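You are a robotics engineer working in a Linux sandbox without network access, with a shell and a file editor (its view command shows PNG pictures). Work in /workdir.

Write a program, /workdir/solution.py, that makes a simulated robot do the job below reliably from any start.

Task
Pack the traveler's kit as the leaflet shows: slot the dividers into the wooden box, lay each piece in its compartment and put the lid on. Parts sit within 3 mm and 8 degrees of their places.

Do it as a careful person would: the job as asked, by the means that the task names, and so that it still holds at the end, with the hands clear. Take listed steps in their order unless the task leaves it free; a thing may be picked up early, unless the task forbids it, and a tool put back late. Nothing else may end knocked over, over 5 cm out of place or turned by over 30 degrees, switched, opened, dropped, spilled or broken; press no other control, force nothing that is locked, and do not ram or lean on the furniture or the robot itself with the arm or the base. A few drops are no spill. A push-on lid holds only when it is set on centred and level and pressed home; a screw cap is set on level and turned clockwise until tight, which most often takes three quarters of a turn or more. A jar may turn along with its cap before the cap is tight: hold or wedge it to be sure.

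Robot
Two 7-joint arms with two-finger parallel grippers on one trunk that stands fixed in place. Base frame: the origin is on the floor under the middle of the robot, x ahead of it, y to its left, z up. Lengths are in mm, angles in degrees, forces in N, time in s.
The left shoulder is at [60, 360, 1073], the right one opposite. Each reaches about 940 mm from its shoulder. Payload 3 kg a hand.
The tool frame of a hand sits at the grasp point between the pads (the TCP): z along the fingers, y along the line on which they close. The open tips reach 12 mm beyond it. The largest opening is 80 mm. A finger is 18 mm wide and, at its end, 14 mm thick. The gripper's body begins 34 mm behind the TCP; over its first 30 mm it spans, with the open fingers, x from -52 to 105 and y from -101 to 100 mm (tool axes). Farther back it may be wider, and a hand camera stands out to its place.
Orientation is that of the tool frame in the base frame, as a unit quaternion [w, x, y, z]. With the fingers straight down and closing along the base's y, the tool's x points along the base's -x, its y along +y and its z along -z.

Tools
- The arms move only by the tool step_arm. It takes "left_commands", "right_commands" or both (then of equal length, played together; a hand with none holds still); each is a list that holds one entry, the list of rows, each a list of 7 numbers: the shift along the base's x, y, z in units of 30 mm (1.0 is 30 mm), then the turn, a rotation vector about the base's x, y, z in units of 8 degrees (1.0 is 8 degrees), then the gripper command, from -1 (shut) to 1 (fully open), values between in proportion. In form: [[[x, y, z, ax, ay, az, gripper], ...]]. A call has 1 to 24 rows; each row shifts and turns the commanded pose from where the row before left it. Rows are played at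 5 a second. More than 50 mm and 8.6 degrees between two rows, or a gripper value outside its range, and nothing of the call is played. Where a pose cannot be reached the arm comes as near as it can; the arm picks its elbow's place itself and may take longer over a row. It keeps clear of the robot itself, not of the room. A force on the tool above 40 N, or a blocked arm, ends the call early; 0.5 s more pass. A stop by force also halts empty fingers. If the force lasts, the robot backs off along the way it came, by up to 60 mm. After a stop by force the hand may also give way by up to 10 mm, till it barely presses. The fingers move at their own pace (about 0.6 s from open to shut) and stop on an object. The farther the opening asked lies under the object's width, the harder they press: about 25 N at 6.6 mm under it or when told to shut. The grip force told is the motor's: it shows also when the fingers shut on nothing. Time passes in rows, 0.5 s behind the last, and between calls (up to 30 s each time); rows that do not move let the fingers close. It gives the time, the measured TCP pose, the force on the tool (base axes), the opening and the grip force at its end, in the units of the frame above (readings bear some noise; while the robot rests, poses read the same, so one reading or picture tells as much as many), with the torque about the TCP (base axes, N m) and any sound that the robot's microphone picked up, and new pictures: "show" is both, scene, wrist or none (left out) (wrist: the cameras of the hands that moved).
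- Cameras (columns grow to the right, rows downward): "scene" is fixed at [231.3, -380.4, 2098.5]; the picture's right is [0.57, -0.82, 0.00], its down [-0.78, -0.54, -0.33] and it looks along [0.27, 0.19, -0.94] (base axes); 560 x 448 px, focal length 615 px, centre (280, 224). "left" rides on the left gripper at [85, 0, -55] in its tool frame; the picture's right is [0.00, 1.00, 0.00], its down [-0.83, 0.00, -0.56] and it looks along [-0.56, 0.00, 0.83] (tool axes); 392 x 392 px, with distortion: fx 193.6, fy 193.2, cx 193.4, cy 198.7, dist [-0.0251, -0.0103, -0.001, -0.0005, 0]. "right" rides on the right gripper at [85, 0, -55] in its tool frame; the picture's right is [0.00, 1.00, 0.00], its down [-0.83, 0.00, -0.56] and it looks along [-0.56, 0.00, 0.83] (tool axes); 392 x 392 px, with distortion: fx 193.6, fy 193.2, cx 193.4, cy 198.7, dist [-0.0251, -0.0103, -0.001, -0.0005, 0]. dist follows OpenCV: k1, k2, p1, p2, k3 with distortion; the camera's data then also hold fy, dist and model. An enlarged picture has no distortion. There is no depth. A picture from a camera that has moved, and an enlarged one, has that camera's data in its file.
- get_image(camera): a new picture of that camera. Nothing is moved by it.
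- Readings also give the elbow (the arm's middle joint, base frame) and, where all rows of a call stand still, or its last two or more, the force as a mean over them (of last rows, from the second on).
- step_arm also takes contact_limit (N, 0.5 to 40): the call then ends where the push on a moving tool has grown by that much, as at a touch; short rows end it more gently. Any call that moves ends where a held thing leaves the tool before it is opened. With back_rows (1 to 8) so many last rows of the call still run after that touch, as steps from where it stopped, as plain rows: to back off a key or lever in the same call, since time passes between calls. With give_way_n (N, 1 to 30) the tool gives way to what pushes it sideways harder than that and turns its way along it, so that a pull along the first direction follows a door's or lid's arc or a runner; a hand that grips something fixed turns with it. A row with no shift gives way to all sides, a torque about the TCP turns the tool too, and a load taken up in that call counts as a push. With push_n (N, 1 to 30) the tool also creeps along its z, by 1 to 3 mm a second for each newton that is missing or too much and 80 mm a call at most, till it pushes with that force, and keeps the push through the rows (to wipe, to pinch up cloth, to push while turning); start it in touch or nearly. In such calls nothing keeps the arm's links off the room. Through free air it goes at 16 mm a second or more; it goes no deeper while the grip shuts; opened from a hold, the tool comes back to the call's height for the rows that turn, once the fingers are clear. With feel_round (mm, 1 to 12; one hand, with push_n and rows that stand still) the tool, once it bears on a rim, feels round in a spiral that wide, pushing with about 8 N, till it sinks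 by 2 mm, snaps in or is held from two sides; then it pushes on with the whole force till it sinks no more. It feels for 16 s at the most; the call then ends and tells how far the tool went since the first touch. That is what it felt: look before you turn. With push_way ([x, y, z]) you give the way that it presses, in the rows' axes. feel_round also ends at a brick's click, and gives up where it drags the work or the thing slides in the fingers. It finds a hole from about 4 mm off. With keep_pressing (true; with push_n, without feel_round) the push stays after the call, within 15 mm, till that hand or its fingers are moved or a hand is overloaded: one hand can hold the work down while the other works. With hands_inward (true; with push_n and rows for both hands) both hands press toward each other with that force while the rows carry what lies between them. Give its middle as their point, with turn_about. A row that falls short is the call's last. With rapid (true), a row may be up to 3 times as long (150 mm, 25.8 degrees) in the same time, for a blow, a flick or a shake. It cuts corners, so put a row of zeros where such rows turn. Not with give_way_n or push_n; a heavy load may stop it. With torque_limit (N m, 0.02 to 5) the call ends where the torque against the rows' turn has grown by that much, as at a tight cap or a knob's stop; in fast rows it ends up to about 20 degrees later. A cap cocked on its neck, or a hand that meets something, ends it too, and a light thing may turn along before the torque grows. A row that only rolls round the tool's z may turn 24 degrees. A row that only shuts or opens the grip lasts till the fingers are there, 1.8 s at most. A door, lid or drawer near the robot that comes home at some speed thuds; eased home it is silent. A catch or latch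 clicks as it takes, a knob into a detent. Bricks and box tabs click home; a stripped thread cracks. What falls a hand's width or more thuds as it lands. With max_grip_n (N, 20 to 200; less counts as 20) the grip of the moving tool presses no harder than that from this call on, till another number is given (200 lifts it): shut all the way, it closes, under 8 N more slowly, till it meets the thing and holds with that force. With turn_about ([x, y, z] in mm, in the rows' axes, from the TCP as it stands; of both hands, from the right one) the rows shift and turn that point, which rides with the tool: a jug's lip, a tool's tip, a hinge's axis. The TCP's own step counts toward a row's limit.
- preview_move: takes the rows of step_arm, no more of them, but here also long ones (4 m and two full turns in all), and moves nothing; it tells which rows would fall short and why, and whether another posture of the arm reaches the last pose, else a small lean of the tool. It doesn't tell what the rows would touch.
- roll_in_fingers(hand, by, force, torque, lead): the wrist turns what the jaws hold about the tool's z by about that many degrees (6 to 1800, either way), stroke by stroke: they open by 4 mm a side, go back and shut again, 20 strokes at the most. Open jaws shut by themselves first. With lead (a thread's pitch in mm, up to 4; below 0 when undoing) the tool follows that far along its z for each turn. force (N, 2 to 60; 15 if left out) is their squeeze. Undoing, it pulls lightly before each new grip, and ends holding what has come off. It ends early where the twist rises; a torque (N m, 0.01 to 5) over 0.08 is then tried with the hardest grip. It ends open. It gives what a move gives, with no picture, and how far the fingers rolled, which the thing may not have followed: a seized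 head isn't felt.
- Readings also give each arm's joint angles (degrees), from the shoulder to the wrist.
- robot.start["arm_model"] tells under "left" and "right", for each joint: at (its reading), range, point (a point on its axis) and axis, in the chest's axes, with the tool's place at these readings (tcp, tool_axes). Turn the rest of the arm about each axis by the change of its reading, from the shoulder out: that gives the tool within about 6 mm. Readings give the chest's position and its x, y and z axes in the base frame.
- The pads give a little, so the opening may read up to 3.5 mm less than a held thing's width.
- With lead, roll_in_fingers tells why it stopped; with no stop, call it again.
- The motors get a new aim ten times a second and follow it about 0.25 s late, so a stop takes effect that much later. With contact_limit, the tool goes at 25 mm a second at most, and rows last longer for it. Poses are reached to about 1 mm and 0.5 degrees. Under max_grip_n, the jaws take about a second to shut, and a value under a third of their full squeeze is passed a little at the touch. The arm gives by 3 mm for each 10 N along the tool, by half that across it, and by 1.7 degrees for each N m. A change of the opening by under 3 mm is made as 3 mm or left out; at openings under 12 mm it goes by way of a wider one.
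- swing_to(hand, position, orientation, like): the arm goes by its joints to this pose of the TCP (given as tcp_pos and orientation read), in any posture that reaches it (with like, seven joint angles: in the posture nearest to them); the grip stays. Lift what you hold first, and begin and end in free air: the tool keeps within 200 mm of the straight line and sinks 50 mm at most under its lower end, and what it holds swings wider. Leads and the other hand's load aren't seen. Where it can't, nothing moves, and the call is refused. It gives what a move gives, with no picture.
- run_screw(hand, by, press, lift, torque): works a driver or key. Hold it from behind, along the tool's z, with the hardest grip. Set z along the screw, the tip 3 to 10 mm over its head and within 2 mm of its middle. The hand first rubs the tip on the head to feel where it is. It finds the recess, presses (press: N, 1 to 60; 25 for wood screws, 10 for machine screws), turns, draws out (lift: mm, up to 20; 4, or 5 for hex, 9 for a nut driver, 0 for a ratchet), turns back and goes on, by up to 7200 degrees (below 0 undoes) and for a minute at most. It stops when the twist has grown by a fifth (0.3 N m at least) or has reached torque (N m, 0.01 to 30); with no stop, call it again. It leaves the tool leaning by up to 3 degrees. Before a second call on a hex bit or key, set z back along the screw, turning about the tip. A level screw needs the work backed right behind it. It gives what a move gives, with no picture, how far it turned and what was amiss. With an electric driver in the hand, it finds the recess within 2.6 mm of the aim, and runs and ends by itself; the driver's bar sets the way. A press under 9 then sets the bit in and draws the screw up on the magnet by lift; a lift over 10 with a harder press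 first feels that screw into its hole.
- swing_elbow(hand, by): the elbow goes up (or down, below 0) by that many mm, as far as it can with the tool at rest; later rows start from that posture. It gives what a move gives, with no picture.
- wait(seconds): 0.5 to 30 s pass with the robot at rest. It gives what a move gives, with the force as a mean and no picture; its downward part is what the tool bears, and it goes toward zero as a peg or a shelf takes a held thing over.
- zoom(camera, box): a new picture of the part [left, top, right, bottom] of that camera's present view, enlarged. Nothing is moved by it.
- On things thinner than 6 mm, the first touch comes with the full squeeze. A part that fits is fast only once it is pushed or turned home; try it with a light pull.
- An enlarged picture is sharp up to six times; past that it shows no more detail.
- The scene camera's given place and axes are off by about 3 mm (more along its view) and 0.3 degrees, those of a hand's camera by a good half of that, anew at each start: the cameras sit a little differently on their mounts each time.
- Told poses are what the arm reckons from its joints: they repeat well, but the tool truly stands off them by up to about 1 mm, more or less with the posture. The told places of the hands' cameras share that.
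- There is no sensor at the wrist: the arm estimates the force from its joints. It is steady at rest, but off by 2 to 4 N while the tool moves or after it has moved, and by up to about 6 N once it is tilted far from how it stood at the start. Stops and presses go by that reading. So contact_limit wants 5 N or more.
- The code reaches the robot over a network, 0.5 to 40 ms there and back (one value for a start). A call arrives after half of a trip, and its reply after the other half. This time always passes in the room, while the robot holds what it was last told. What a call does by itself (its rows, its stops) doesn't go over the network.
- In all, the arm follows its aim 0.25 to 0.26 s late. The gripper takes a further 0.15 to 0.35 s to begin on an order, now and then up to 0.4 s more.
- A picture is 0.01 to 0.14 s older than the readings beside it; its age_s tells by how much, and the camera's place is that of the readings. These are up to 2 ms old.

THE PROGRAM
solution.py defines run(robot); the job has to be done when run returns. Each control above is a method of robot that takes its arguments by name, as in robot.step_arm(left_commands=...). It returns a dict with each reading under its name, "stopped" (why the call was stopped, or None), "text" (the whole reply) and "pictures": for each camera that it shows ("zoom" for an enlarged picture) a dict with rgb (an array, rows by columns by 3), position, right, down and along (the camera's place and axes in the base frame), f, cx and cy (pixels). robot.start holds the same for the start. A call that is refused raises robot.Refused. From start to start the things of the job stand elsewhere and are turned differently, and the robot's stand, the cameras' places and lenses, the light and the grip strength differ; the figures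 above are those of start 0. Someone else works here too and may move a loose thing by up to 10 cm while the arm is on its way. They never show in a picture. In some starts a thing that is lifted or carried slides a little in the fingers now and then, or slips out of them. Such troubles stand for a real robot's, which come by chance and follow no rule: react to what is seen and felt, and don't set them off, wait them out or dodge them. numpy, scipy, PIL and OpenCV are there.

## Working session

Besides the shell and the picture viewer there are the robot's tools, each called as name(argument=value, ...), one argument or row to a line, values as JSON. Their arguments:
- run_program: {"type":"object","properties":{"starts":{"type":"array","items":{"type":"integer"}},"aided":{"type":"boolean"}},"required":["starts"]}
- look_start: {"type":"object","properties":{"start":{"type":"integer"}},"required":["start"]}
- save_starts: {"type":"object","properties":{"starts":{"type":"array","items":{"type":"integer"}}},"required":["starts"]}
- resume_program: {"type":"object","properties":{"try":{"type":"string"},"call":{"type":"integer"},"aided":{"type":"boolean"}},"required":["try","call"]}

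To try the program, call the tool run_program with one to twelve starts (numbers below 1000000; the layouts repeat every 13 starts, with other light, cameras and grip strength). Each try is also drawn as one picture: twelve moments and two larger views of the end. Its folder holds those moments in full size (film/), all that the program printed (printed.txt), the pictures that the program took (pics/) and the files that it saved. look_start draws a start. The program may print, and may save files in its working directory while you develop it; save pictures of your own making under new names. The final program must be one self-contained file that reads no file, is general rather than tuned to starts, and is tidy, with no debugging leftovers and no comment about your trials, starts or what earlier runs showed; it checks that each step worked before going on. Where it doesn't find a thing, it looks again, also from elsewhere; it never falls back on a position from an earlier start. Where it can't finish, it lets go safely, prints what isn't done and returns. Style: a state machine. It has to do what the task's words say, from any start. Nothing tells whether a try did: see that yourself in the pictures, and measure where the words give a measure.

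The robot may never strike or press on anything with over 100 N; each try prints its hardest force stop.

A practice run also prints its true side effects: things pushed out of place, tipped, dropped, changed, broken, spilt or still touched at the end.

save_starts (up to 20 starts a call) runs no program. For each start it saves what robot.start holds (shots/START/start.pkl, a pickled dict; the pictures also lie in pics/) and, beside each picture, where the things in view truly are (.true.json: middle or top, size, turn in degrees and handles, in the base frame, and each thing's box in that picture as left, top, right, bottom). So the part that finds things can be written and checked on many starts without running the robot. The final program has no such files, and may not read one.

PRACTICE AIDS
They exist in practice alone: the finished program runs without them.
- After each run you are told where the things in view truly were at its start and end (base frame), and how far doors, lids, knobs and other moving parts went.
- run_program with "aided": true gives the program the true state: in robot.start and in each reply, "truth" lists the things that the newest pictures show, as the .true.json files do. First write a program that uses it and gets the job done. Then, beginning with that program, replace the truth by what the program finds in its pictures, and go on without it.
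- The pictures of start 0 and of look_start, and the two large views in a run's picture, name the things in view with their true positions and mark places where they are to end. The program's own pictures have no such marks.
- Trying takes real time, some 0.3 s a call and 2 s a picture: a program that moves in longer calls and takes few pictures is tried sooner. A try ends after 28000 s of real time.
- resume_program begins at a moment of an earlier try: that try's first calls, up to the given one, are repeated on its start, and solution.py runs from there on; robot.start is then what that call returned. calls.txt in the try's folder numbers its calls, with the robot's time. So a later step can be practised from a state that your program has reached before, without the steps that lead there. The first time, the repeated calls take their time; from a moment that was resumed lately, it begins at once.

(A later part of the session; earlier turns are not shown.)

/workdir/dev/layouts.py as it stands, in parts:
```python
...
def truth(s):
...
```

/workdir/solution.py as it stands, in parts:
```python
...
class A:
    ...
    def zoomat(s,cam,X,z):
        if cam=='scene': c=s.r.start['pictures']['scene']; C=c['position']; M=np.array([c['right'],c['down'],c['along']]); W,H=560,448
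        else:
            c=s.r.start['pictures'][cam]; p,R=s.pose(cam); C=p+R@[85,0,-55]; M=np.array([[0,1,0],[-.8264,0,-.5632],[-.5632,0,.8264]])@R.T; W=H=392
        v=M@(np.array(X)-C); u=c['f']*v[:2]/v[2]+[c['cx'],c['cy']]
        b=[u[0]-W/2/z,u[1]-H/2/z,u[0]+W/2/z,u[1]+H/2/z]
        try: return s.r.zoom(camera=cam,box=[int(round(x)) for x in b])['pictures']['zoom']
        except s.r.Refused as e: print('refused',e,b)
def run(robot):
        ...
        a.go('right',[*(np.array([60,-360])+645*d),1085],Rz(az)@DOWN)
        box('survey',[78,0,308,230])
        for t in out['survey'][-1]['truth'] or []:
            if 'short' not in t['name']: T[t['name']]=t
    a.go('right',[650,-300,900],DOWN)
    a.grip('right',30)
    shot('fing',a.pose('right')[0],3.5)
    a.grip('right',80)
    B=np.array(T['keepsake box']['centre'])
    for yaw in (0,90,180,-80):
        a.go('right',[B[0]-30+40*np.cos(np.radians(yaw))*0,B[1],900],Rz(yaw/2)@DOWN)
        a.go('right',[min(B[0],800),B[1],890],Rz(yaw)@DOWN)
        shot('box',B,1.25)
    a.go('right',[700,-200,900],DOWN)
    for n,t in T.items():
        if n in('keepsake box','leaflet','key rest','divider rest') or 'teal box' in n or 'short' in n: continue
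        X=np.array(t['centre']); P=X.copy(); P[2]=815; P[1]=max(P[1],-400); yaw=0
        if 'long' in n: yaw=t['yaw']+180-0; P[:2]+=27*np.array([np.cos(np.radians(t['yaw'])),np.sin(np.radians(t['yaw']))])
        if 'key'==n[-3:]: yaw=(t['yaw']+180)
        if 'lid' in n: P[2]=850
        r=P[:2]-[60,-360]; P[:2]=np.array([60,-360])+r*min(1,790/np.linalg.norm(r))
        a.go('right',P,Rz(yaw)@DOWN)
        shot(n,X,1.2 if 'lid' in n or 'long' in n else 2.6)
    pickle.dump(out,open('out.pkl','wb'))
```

View /workdir/view/lay0.png

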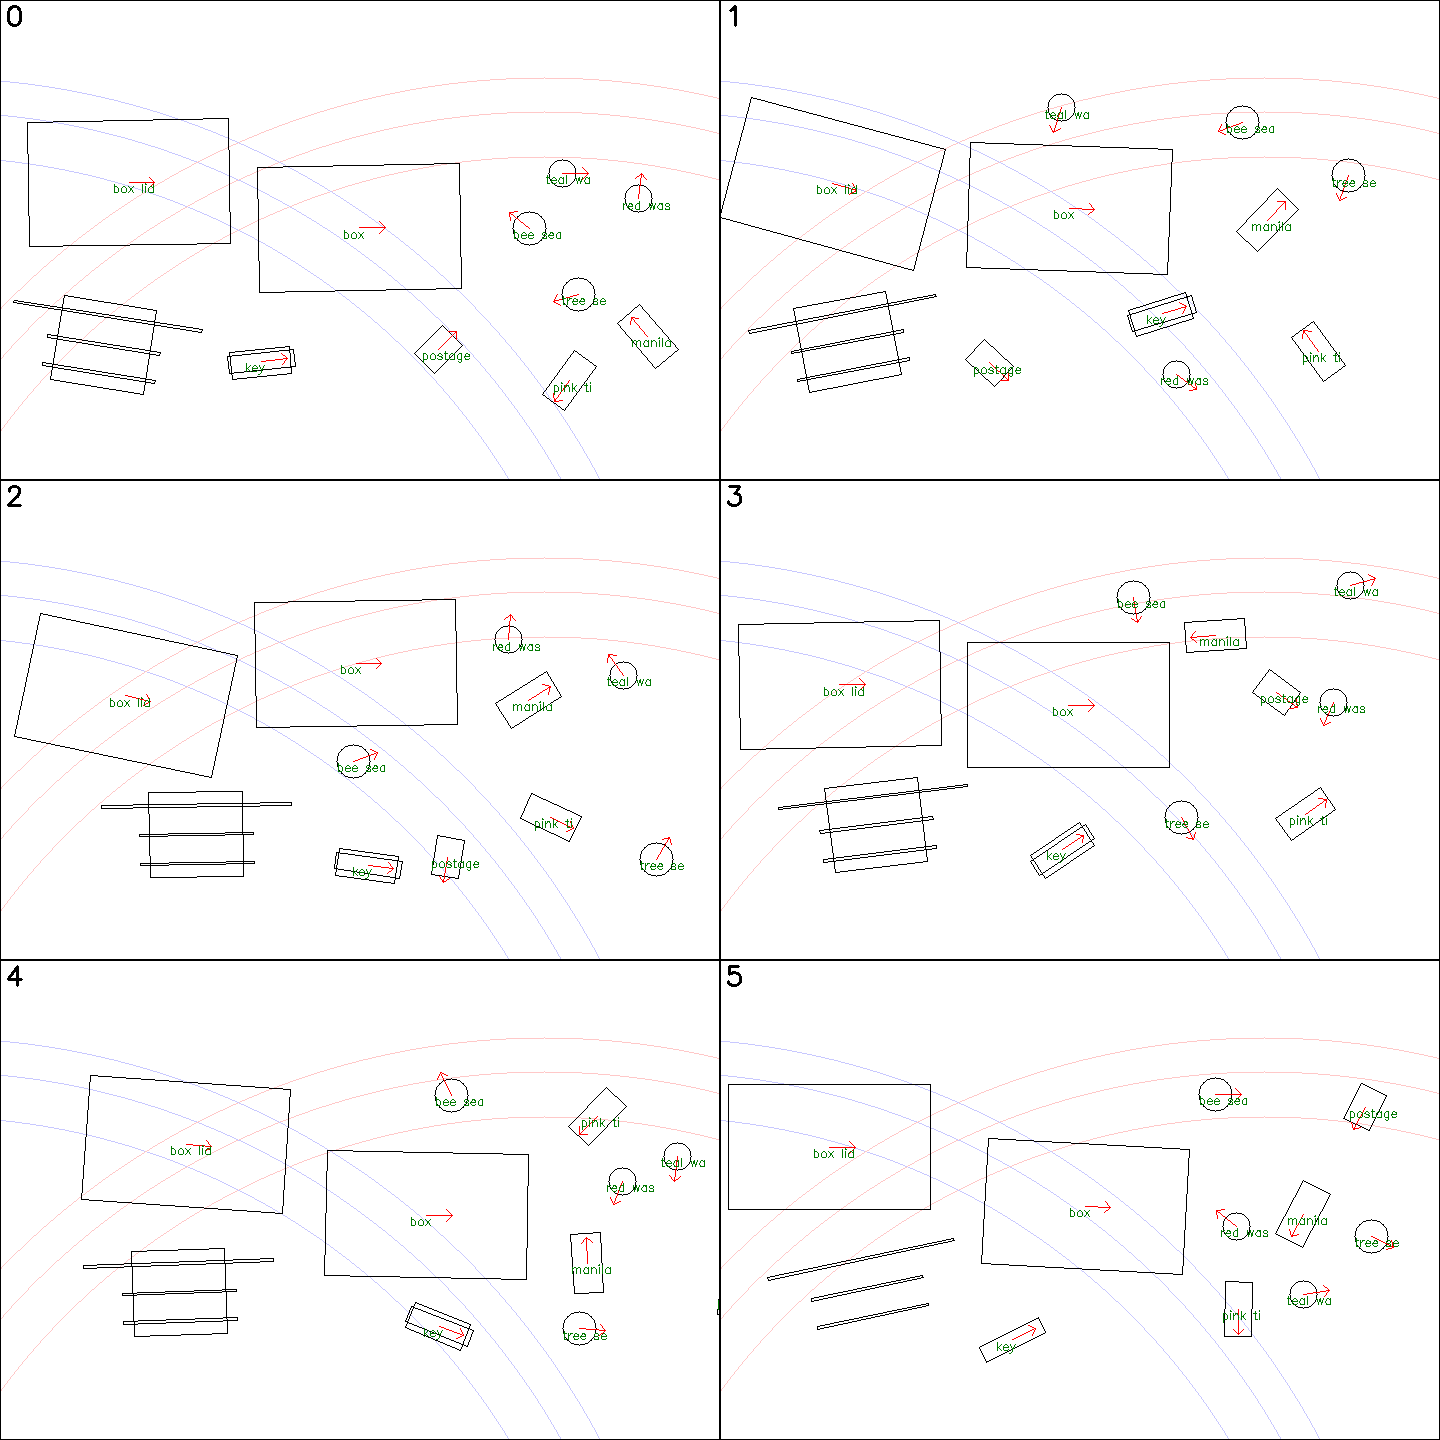

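View /workdir/view/lay1.png

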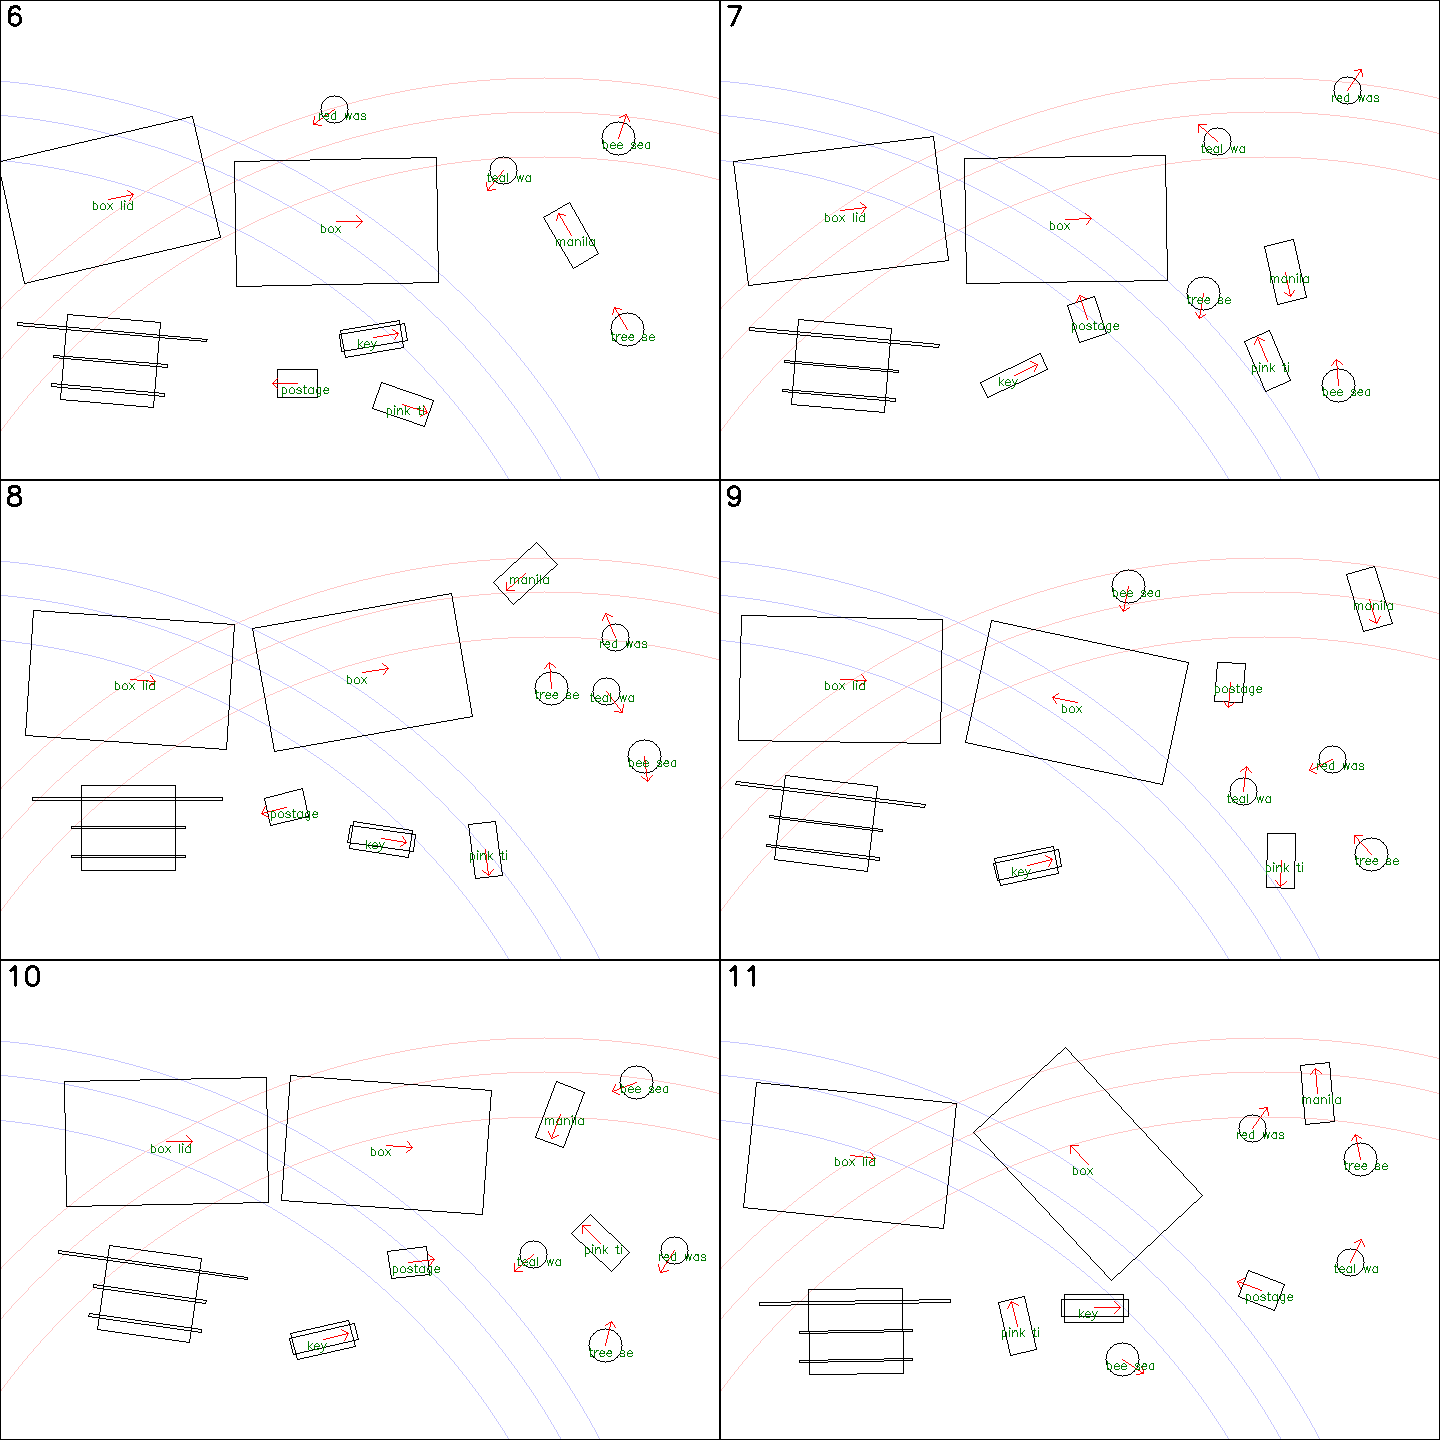

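View /workdir/view/lay2.png

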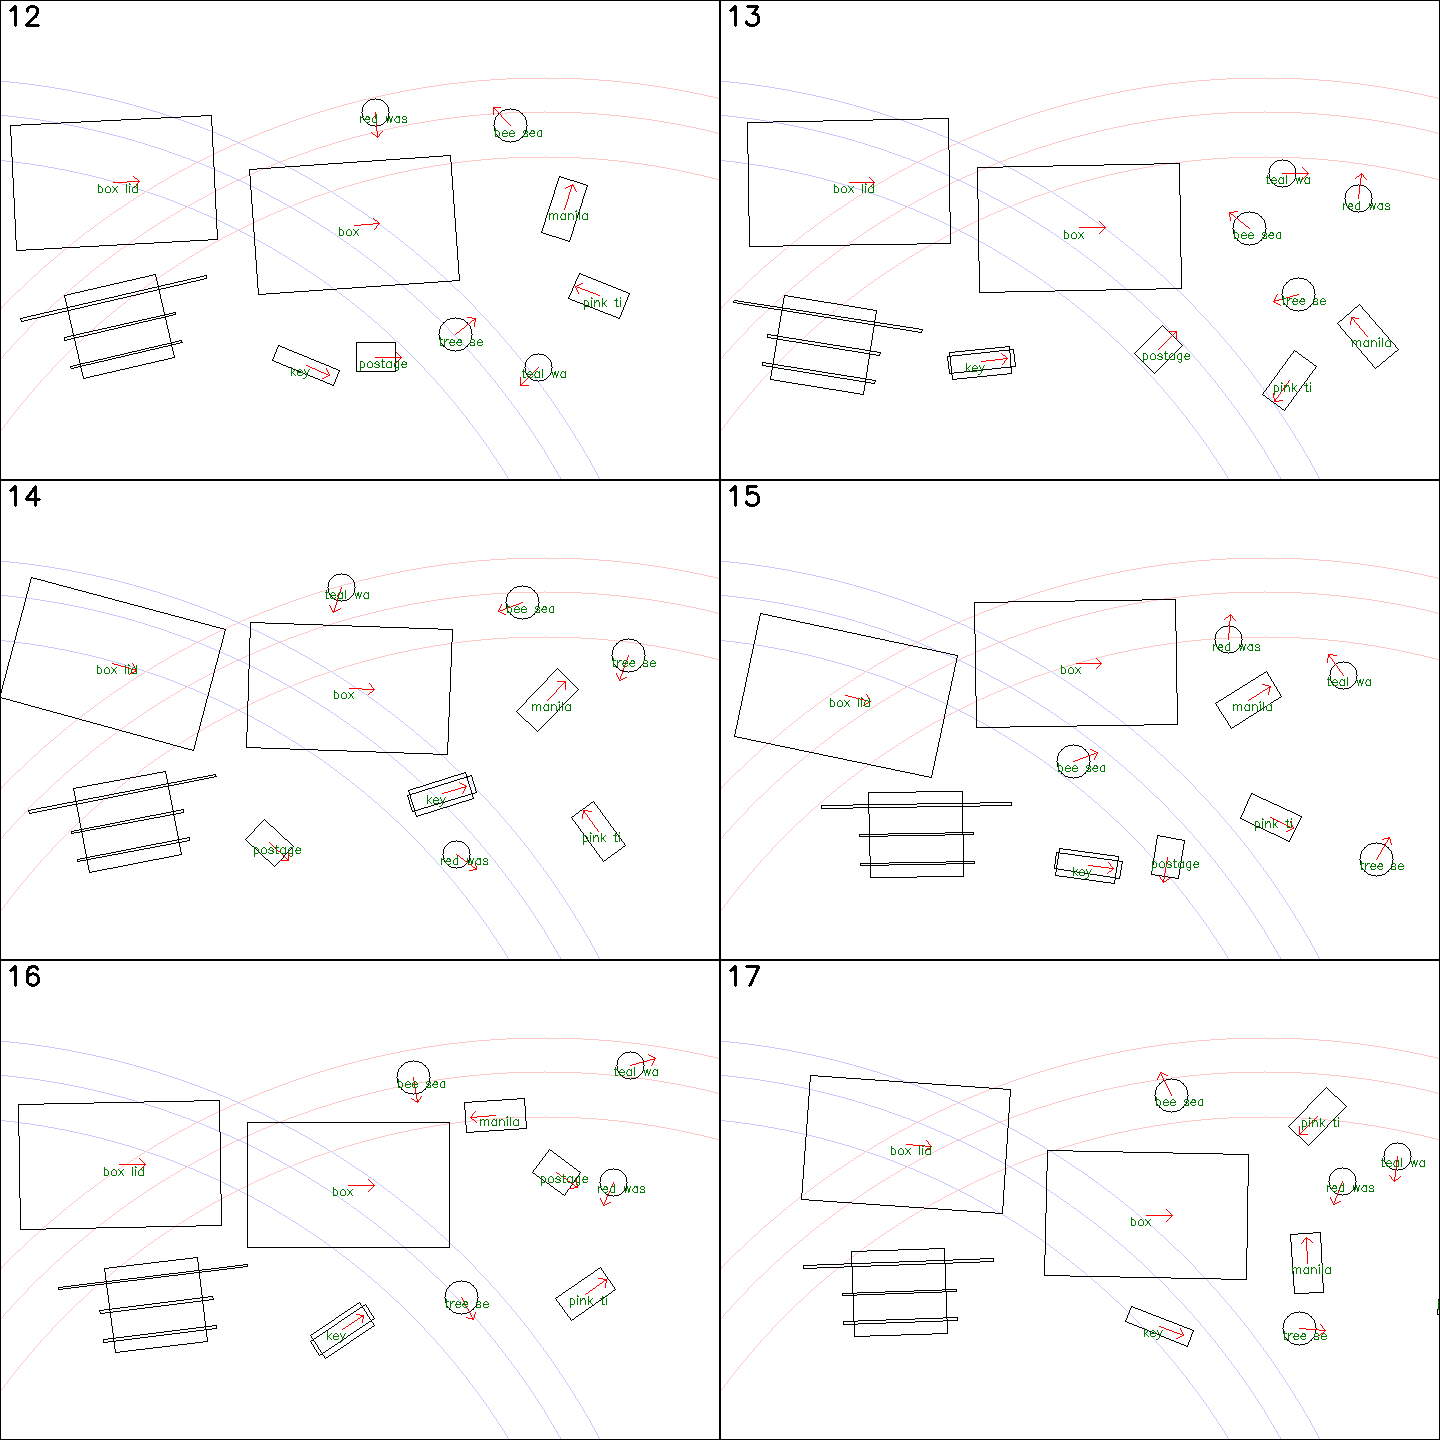

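```bash
cd /workdir; cat > dev/mont.py <<'E'
import cv2,numpy as np
def mont(ims,cols,path,labels=None,size=None):
    L=[]
    for i,im in enumerate(ims):
        im=np.ascontiguousarray(im).copy()
        if im.ndim==2: im=np.dstack([im]*3)
        im=np.clip(im,0,255).astype(np.uint8)
        if size: im=cv2.resize(im,size if isinstance(size,tuple) else (size,size),interpolation=cv2.INTER_AREA)
        if labels: cv2.putText(im,str(labels[i]),(3,14),0,.45,(255,255,0),1)
        L.append(im)
    h=max(i.shape[0] for i in L); w=max(i.shape[1] for i in L)
    rows=(len(L)+cols-1)//cols; M=np.zeros((rows*h,cols*w,3),np.uint8)
    for i,im in enumerate(L): M[i//cols*h:i//cols*h+im.shape[0],i%cols*w:i%cols*w+im.shape[1]]=im
    cv2.imwrite(path if path.startswith('/') else '/workdir/view/'+path,M[...,::-1])
E
cd dev; python3 -c "
import pickle; from mont import *
d=pickle.load(open('d2.pkl','rb'))
ims=[];lab=[]
for k,v in d.items():
    for i,p in enumerate(v): ims.append(p['rgb']); lab.append(k+str(i))
print(lab)
sel=[i for i,l in enumerate(lab) if not l.startswith('leaf')]
mont([ims[i] for i in sel[:16]],4,'a.png',[lab[i] for i in sel[:16]])
ims=[]
for s in (0,3,7,9):
    o=pickle.load(open(f'../runs/008_start{s}/out.pkl','rb'))
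    ims+=[p['rgb'] for p in o['survey'][::-1]][::-1]+[o['box'][0]['rgb']]
mont(ims,4,'b.png')
"
```

```text
['leaf0', 'leaf1', 'leaf2', 'leaf3', 'leaf4', 'leaf20', 'box0', 'box1', 'box2', 'box3', 'box4', 'box5', 'box6', 'box7', 'box8', 'box9', 'box10', 'box11', 'box12', 'bee0', 'bee1', 'key0', 'key1', 'stamp0', 'stamp1', 'pink0', 'pink1', 'tree0', 'tree1', 'teal0', 'teal1', 'manila0', 'manila1', 'red0', 'red1', 'div0', 'div1', 'div2', 'div3', 'div4', 'div5', 'lid0', 'lid1', 'lid2', 'fing0', 'fing1', 'fing2', 'fing3', 'fing_s0', 'fing_s1', 'fing_s2', 'fing_s3']
```

View /workdir/view/a.png

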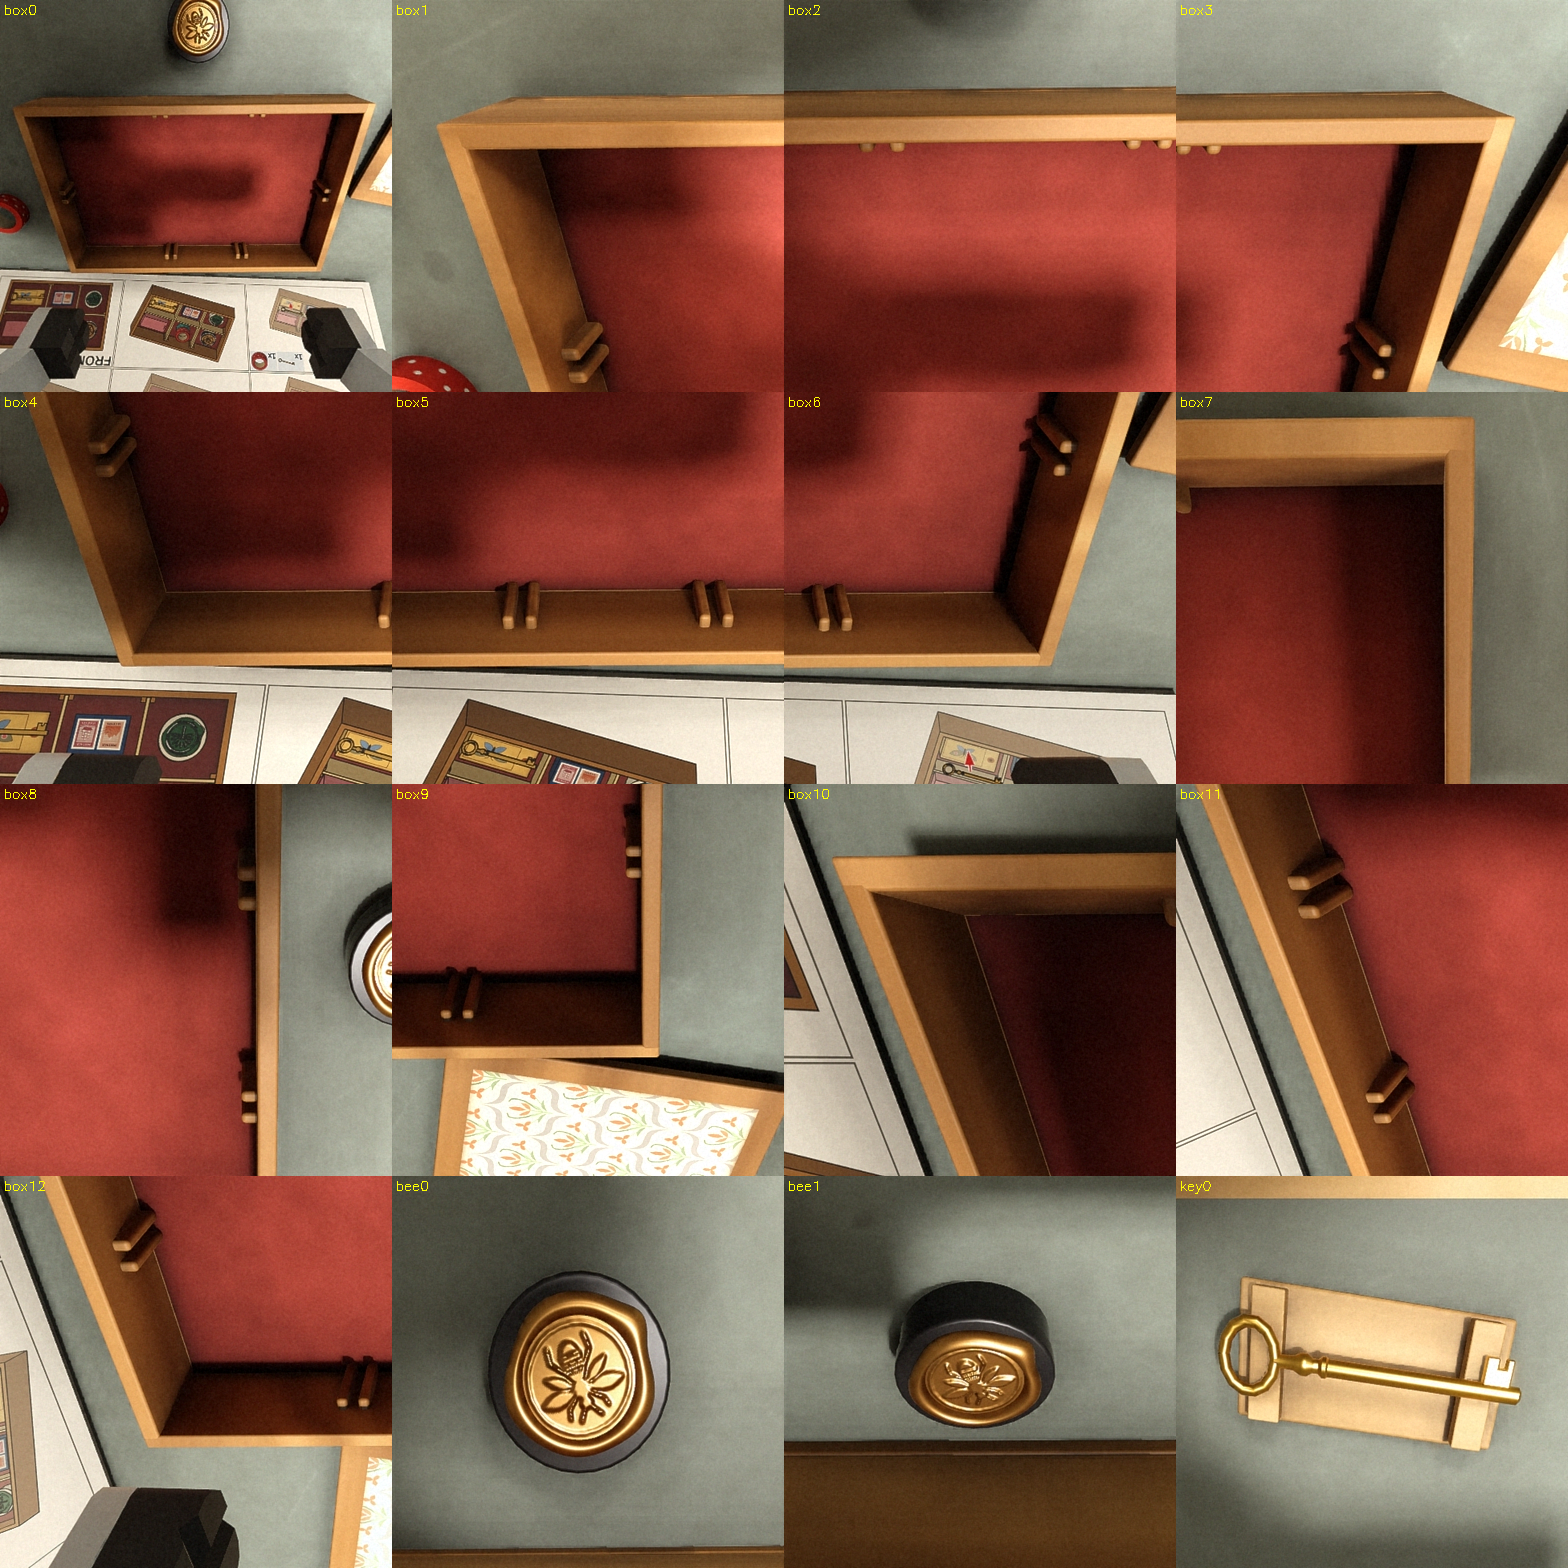

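View /workdir/view/b.png

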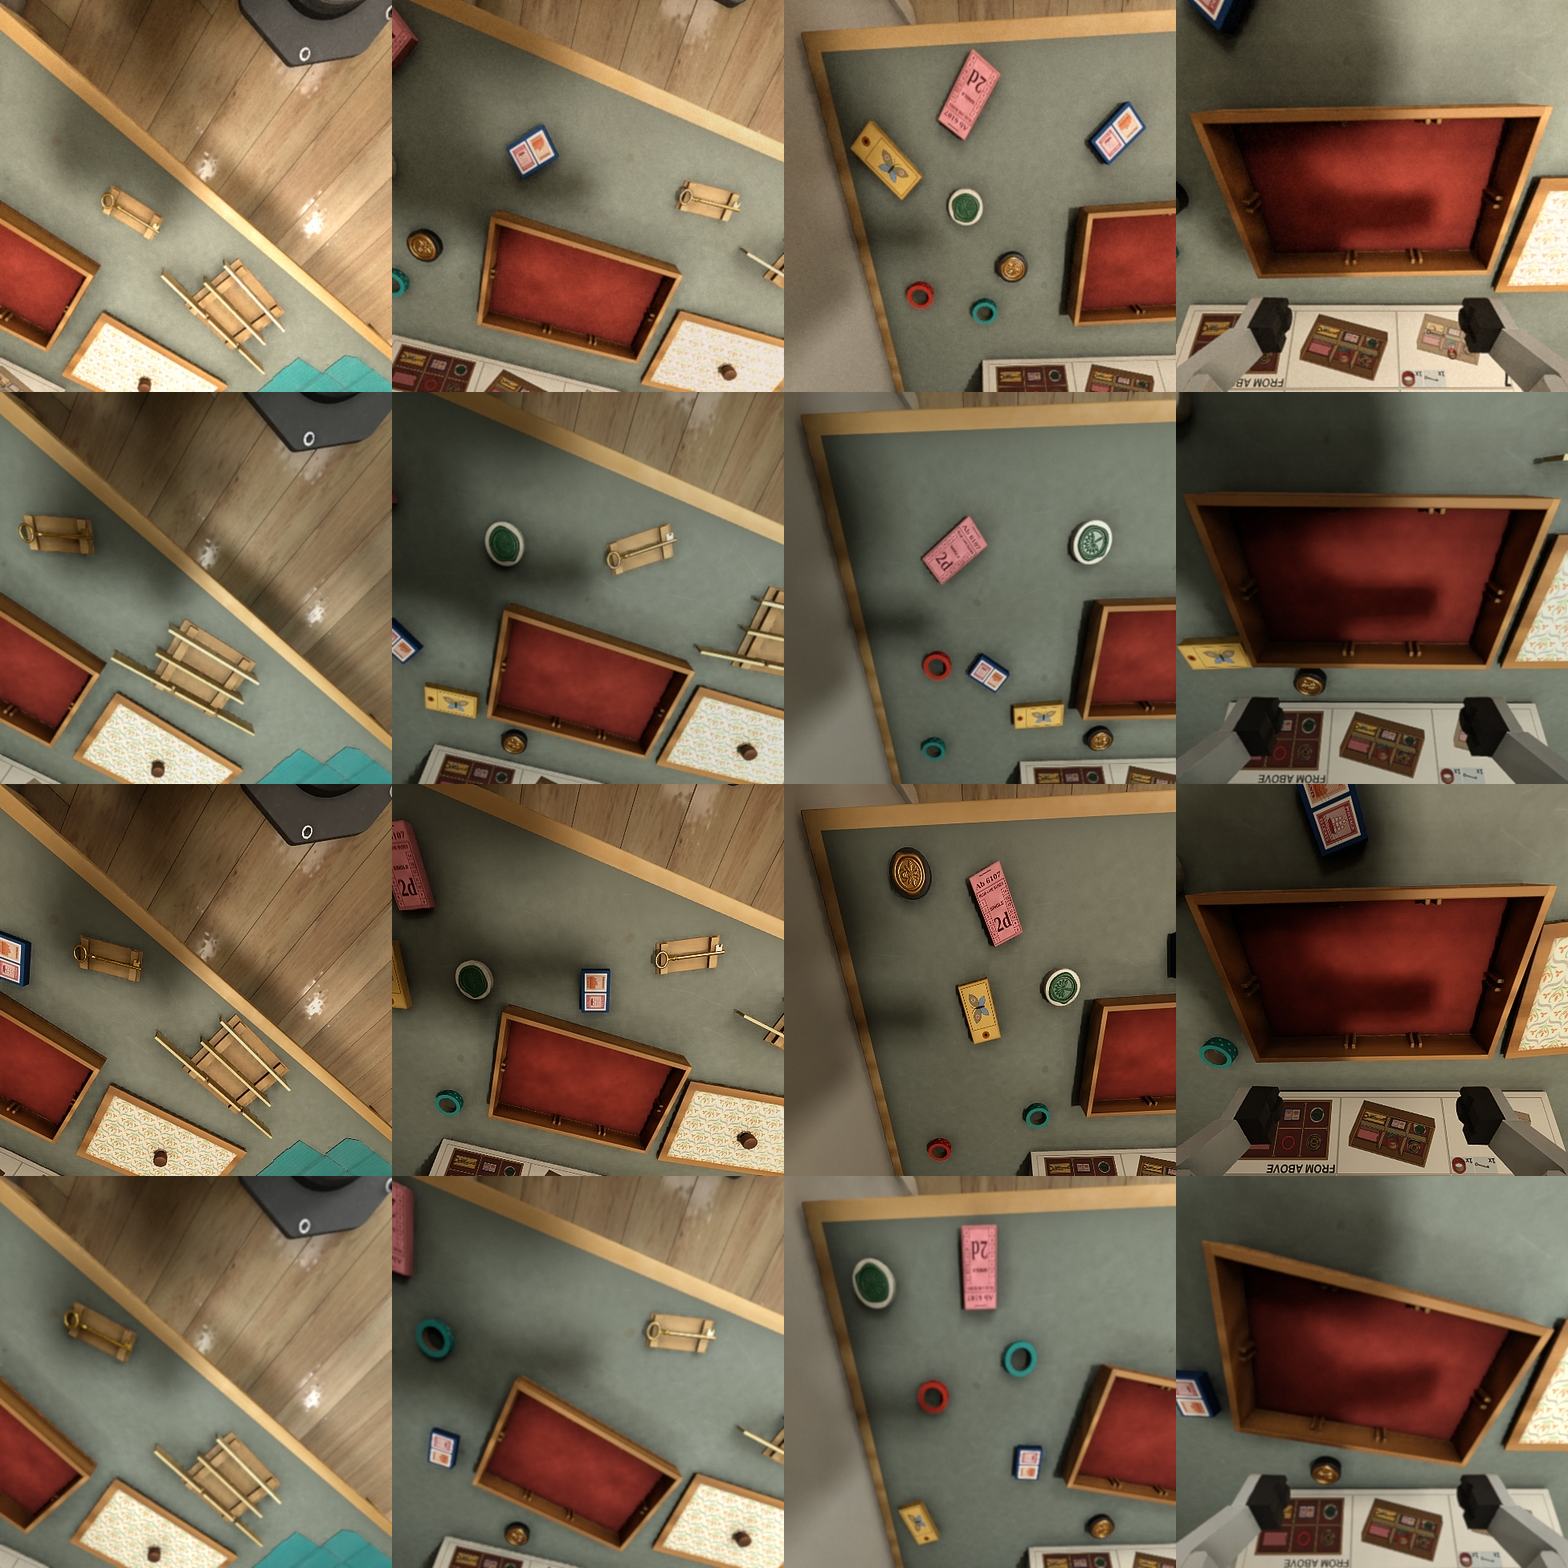

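```bash
cd /workdir/dev; python3 -c "
import pickle; from mont import *
d=pickle.load(open('d2.pkl','rb'))
D={k+str(i):p['rgb'] for k,v in d.items() for i,p in enumerate(v)}
d=pickle.load(open('d4.pkl','rb'))
E={'4'+k+str(i):p['rgb'] for k,v in d.items() for i,p in enumerate(v)}
print(list(E)); D.update(E)
sel=['stamp0','pink0','tree0','teal0','manila0','red0','div0','div1','div2','div3','lid0','lid1','fing0','fing1','fing_s0','fing_s2']
mont([D[k] for k in sel],4,'a.png',sel,size=330)
mont(list(E.values()),4,'b.png',list(E),size=330)
"
```

```text
['4man0', '4man1', '4man2', '4man3', '4lid0', '4lid1', '4lid2', '4lid3', '4lid4', '4lid5']
```

View /workdir/view/a.png

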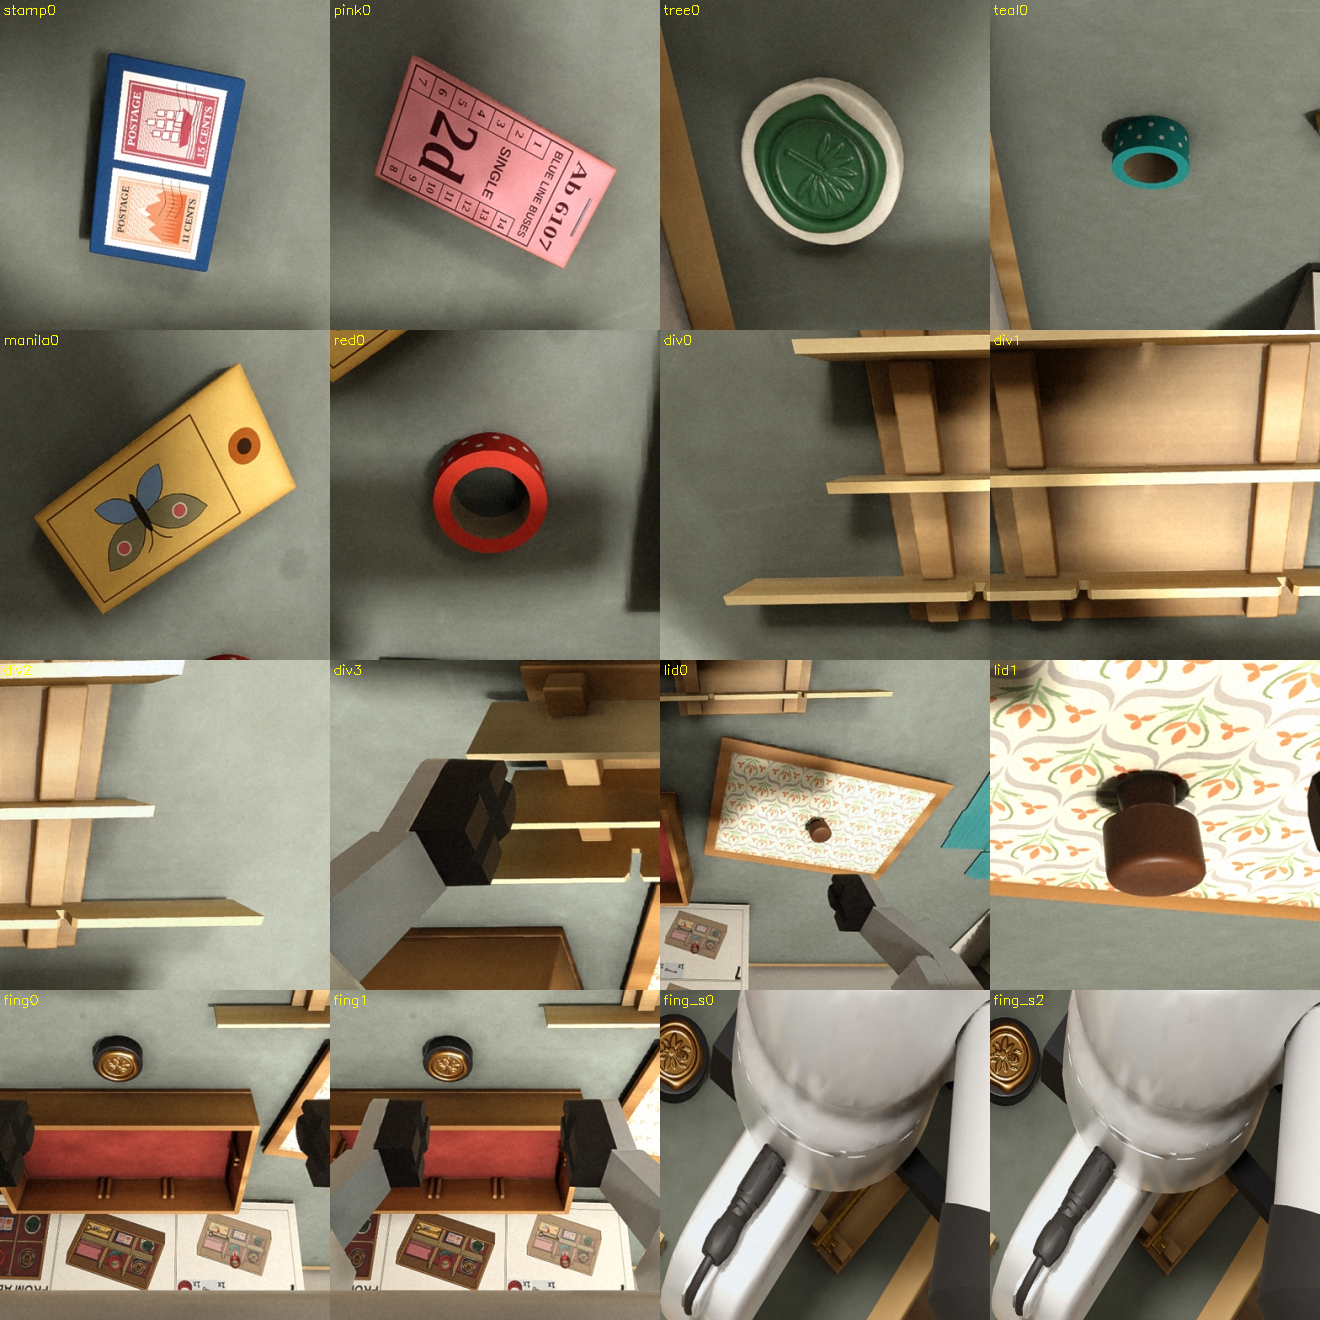

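View /workdir/view/b.png

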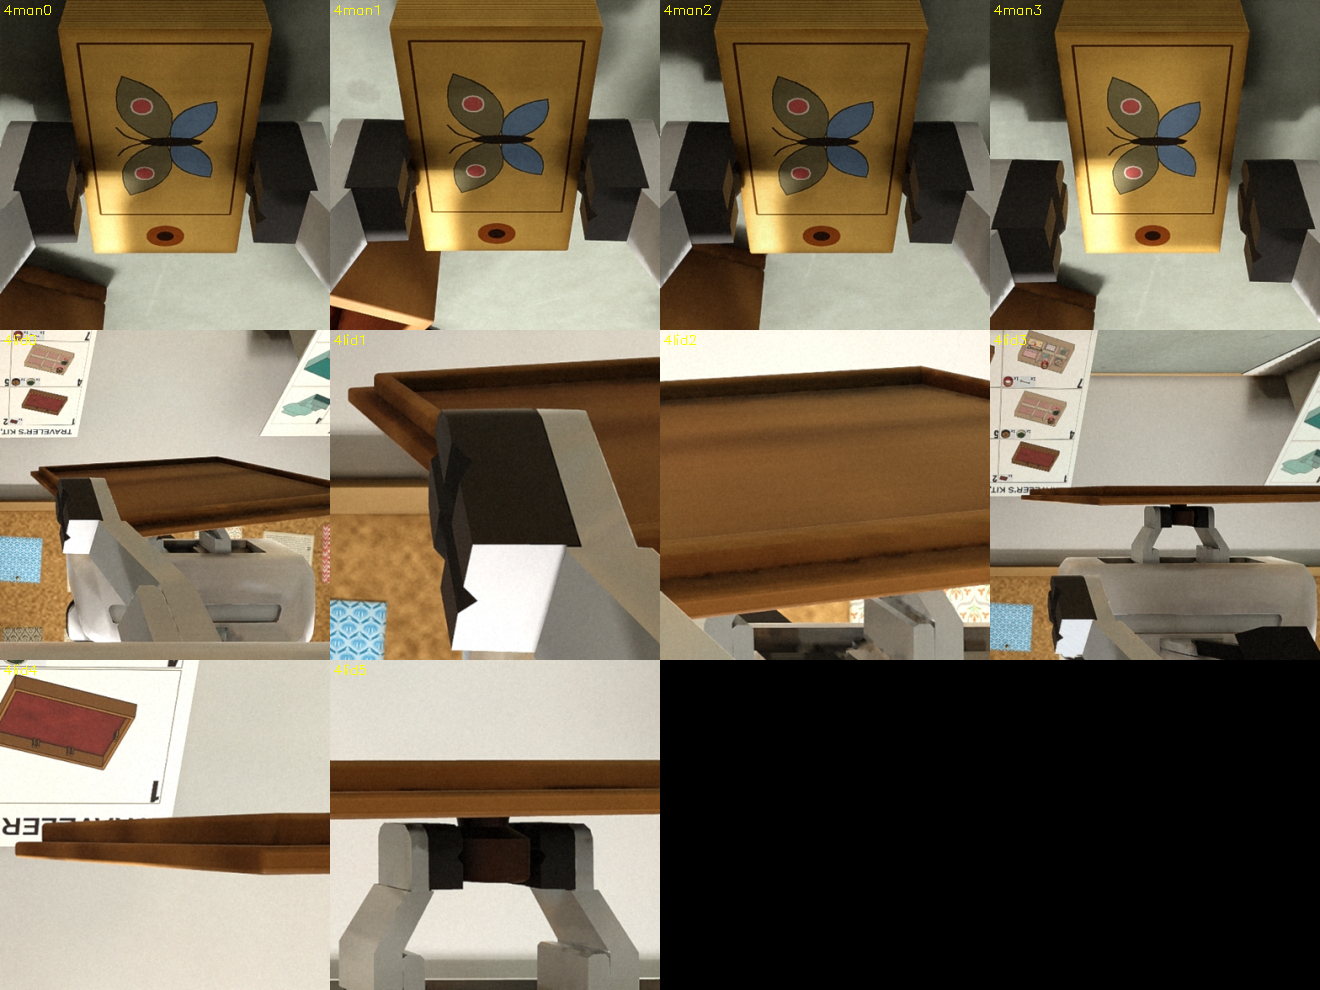

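```bash
cd /workdir
mkdir -p dev/t; cat > dev/p0.py <<'E'
"""Packs the traveler's kit: dividers into the box, each piece into its compartment, lid on.

Lengths are in mm and angles in degrees. A pose is a 4 x 4 matrix in the base frame; a thing's
own frame lies in the middle of its underside, with x along its length.
"""
import itertools
from dataclasses import dataclass

import cv2
import numpy as np
from scipy.spatial.transform import Rotation

TABLE = 740.0
UP = np.array([0.0, 0.0, 1.0])


# --------------------------------------------------------------------------------- geometry

def frame(position=(0, 0, 0), yaw=0.0, pitch=0.0, roll=0.0):
    pose = np.eye(4)
    pose[:3, :3] = Rotation.from_euler("ZYX", [yaw, pitch, roll], degrees=True).as_matrix()
    pose[:3, 3] = position
    return pose


def shifted(pose, by):
    """The pose moved along the base's axes."""
    pose = pose.copy()
    pose[:3, 3] += by
    return pose


def apply(pose, points):
    return np.asarray(points, float) @ pose[:3, :3].T + pose[:3, 3]


def inverse(pose):
    return np.linalg.inv(pose)


def yaw_of(pose):
    return float(np.degrees(np.arctan2(pose[1, 0], pose[0, 0])))


def lean_of(pose):
    return float(np.degrees(np.arccos(np.clip(abs(pose[2, 2]), 0, 1))))


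def wrap(angle, period=360.0):
    return (angle + period / 2) % period - period / 2


def heading(angle):
    angle = np.radians(angle)
    return np.stack([np.cos(angle), np.sin(angle), 0 * angle], -1)


def rotation_vector(matrix):
    return Rotation.from_matrix(matrix).as_rotvec(degrees=True)


def rotation_matrix(vector):
    return Rotation.from_rotvec(vector, degrees=True).as_matrix()


def unit(vectors):
    return vectors / np.maximum(np.linalg.norm(vectors, axis=-1, keepdims=True), 1e-9)


def grid(*axes):
    return np.stack(np.meshgrid(*axes, indexing="ij"), -1).reshape(-1, len(axes)).astype(float)


def span(low, high, step):
    return np.linspace(low, high, int(np.ceil(abs(high - low) / step)) + 1)


def oblong(length, width, x=0.0, y=0.0):
    return np.array([[-1, -1], [1, -1], [1, 1], [-1, 1]]) * [length / 2, width / 2] + [x, y]


def disc(diameter, x=0.0, y=0.0):
    return heading(np.arange(0, 360, 7.5))[:, :2] * diameter / 2 + [x, y]


def at_height(outline, z):
    return np.column_stack([outline, np.full(len(outline), float(z))])

E
cat > dev/t/col.py <<'E'
import sys; sys.path.insert(0,'/workdir/dev')
from p0 import *; from layouts import truth; import pickle
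import matplotlib; matplotlib.use('Agg'); import matplotlib.pyplot as plt
def proj(p,X):
    v=(np.atleast_2d(X)-p['position'])@np.array([p['right'],p['down'],p['along']]).T
    return p['f']*v[:,:2]/v[:,2:]+[p['cx'],p['cy']]
ring=lambda r,z:at_height(disc(2*r),z)
S={'bee':('bee seal tin',np.vstack([ring(r,16) for r in(3,7,11)]),'y'),'beerim':('bee seal tin',ring(18.5,14),'k'),'tree':('tree seal tin',np.vstack([ring(r,16) for r in(3,7,11)]),'g'),'treerim':('tree seal tin',ring(18.5,14),'lightgray'),
'teal':('teal washi tape',ring(15.2,15),'c'),'red':('red washi tape',ring(15.2,15),'r'),'pink':('pink ticket bundle',grid(span(-25,25,5),span(-12,12,4),[16]),'hotpink'),
'manila':('manila tag bundle',grid(span(-30,30,5),[-13,13],[15]),'gold'),'blue':('postage stamp box',grid(span(-20,20,2),[-14.5,14.5],[16]),'b'),
'felt':('keepsake box',grid(span(-80,80,20),span(-35,35,15),[5]),'darkred'),'rim':('keepsake box',grid(span(-100,100,10),[-70.5,70.5],[40]),'sienna'),
'table':('keepsake box',grid([-135],span(-60,60,3),[0]),'gray'),'lid':('keepsake box lid',grid(span(-80,80,20),span(-35,35,15),[11]),'m'),'rest':('divider rest',grid(span(-20,20,10),[-17,17],[4]),'orange')}
fig,ax=plt.subplots(1,2,figsize=(15,8))
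for s in range(12):
    o=pickle.load(open(f'/workdir/runs/008_start{s}/out.pkl','rb')); T=truth(s)
    for p in o['survey']+o['box'][:3]:
        im=np.log(p['rgb'].astype(float)+10)
        for k,(n,pts,c) in S.items():
            if n not in T: continue
            t=T[n]; uv=proj(p,apply(frame([*t['centre'][:2],740],t['yaw']),pts))
            if (uv<0).any() or (uv>391).any() or uv[:,1].max()>(280 if p['f']<260 else 392): continue
            v=np.median(im[uv[:,1].round().astype(int),uv[:,0].round().astype(int)],0)
            ax[0].plot(v[0]-v[1],v[2]-v[1],'.',c=c); ax[1].plot(v[0]-v[2],v.mean()-np.median(im),'.',c=c)
ax[0].set_xlabel('r-g');ax[0].set_ylabel('b-g');ax[0].grid();ax[1].set_xlabel('r-b');ax[1].set_ylabel('lum');ax[1].grid()
plt.tight_layout();plt.savefig('/workdir/view/a.png',dpi=90)
E
python3 dev/t/col.py
```

```text
Traceback (most recent call last):
  File "/workdir/dev/t/col.py", line 3, in <module>
    import matplotlib; matplotlib.use('Agg'); import matplotlib.pyplot as plt
    ^^^^^^^^^^^^^^^^^
ModuleNotFoundError: No module named 'matplotlib'
```

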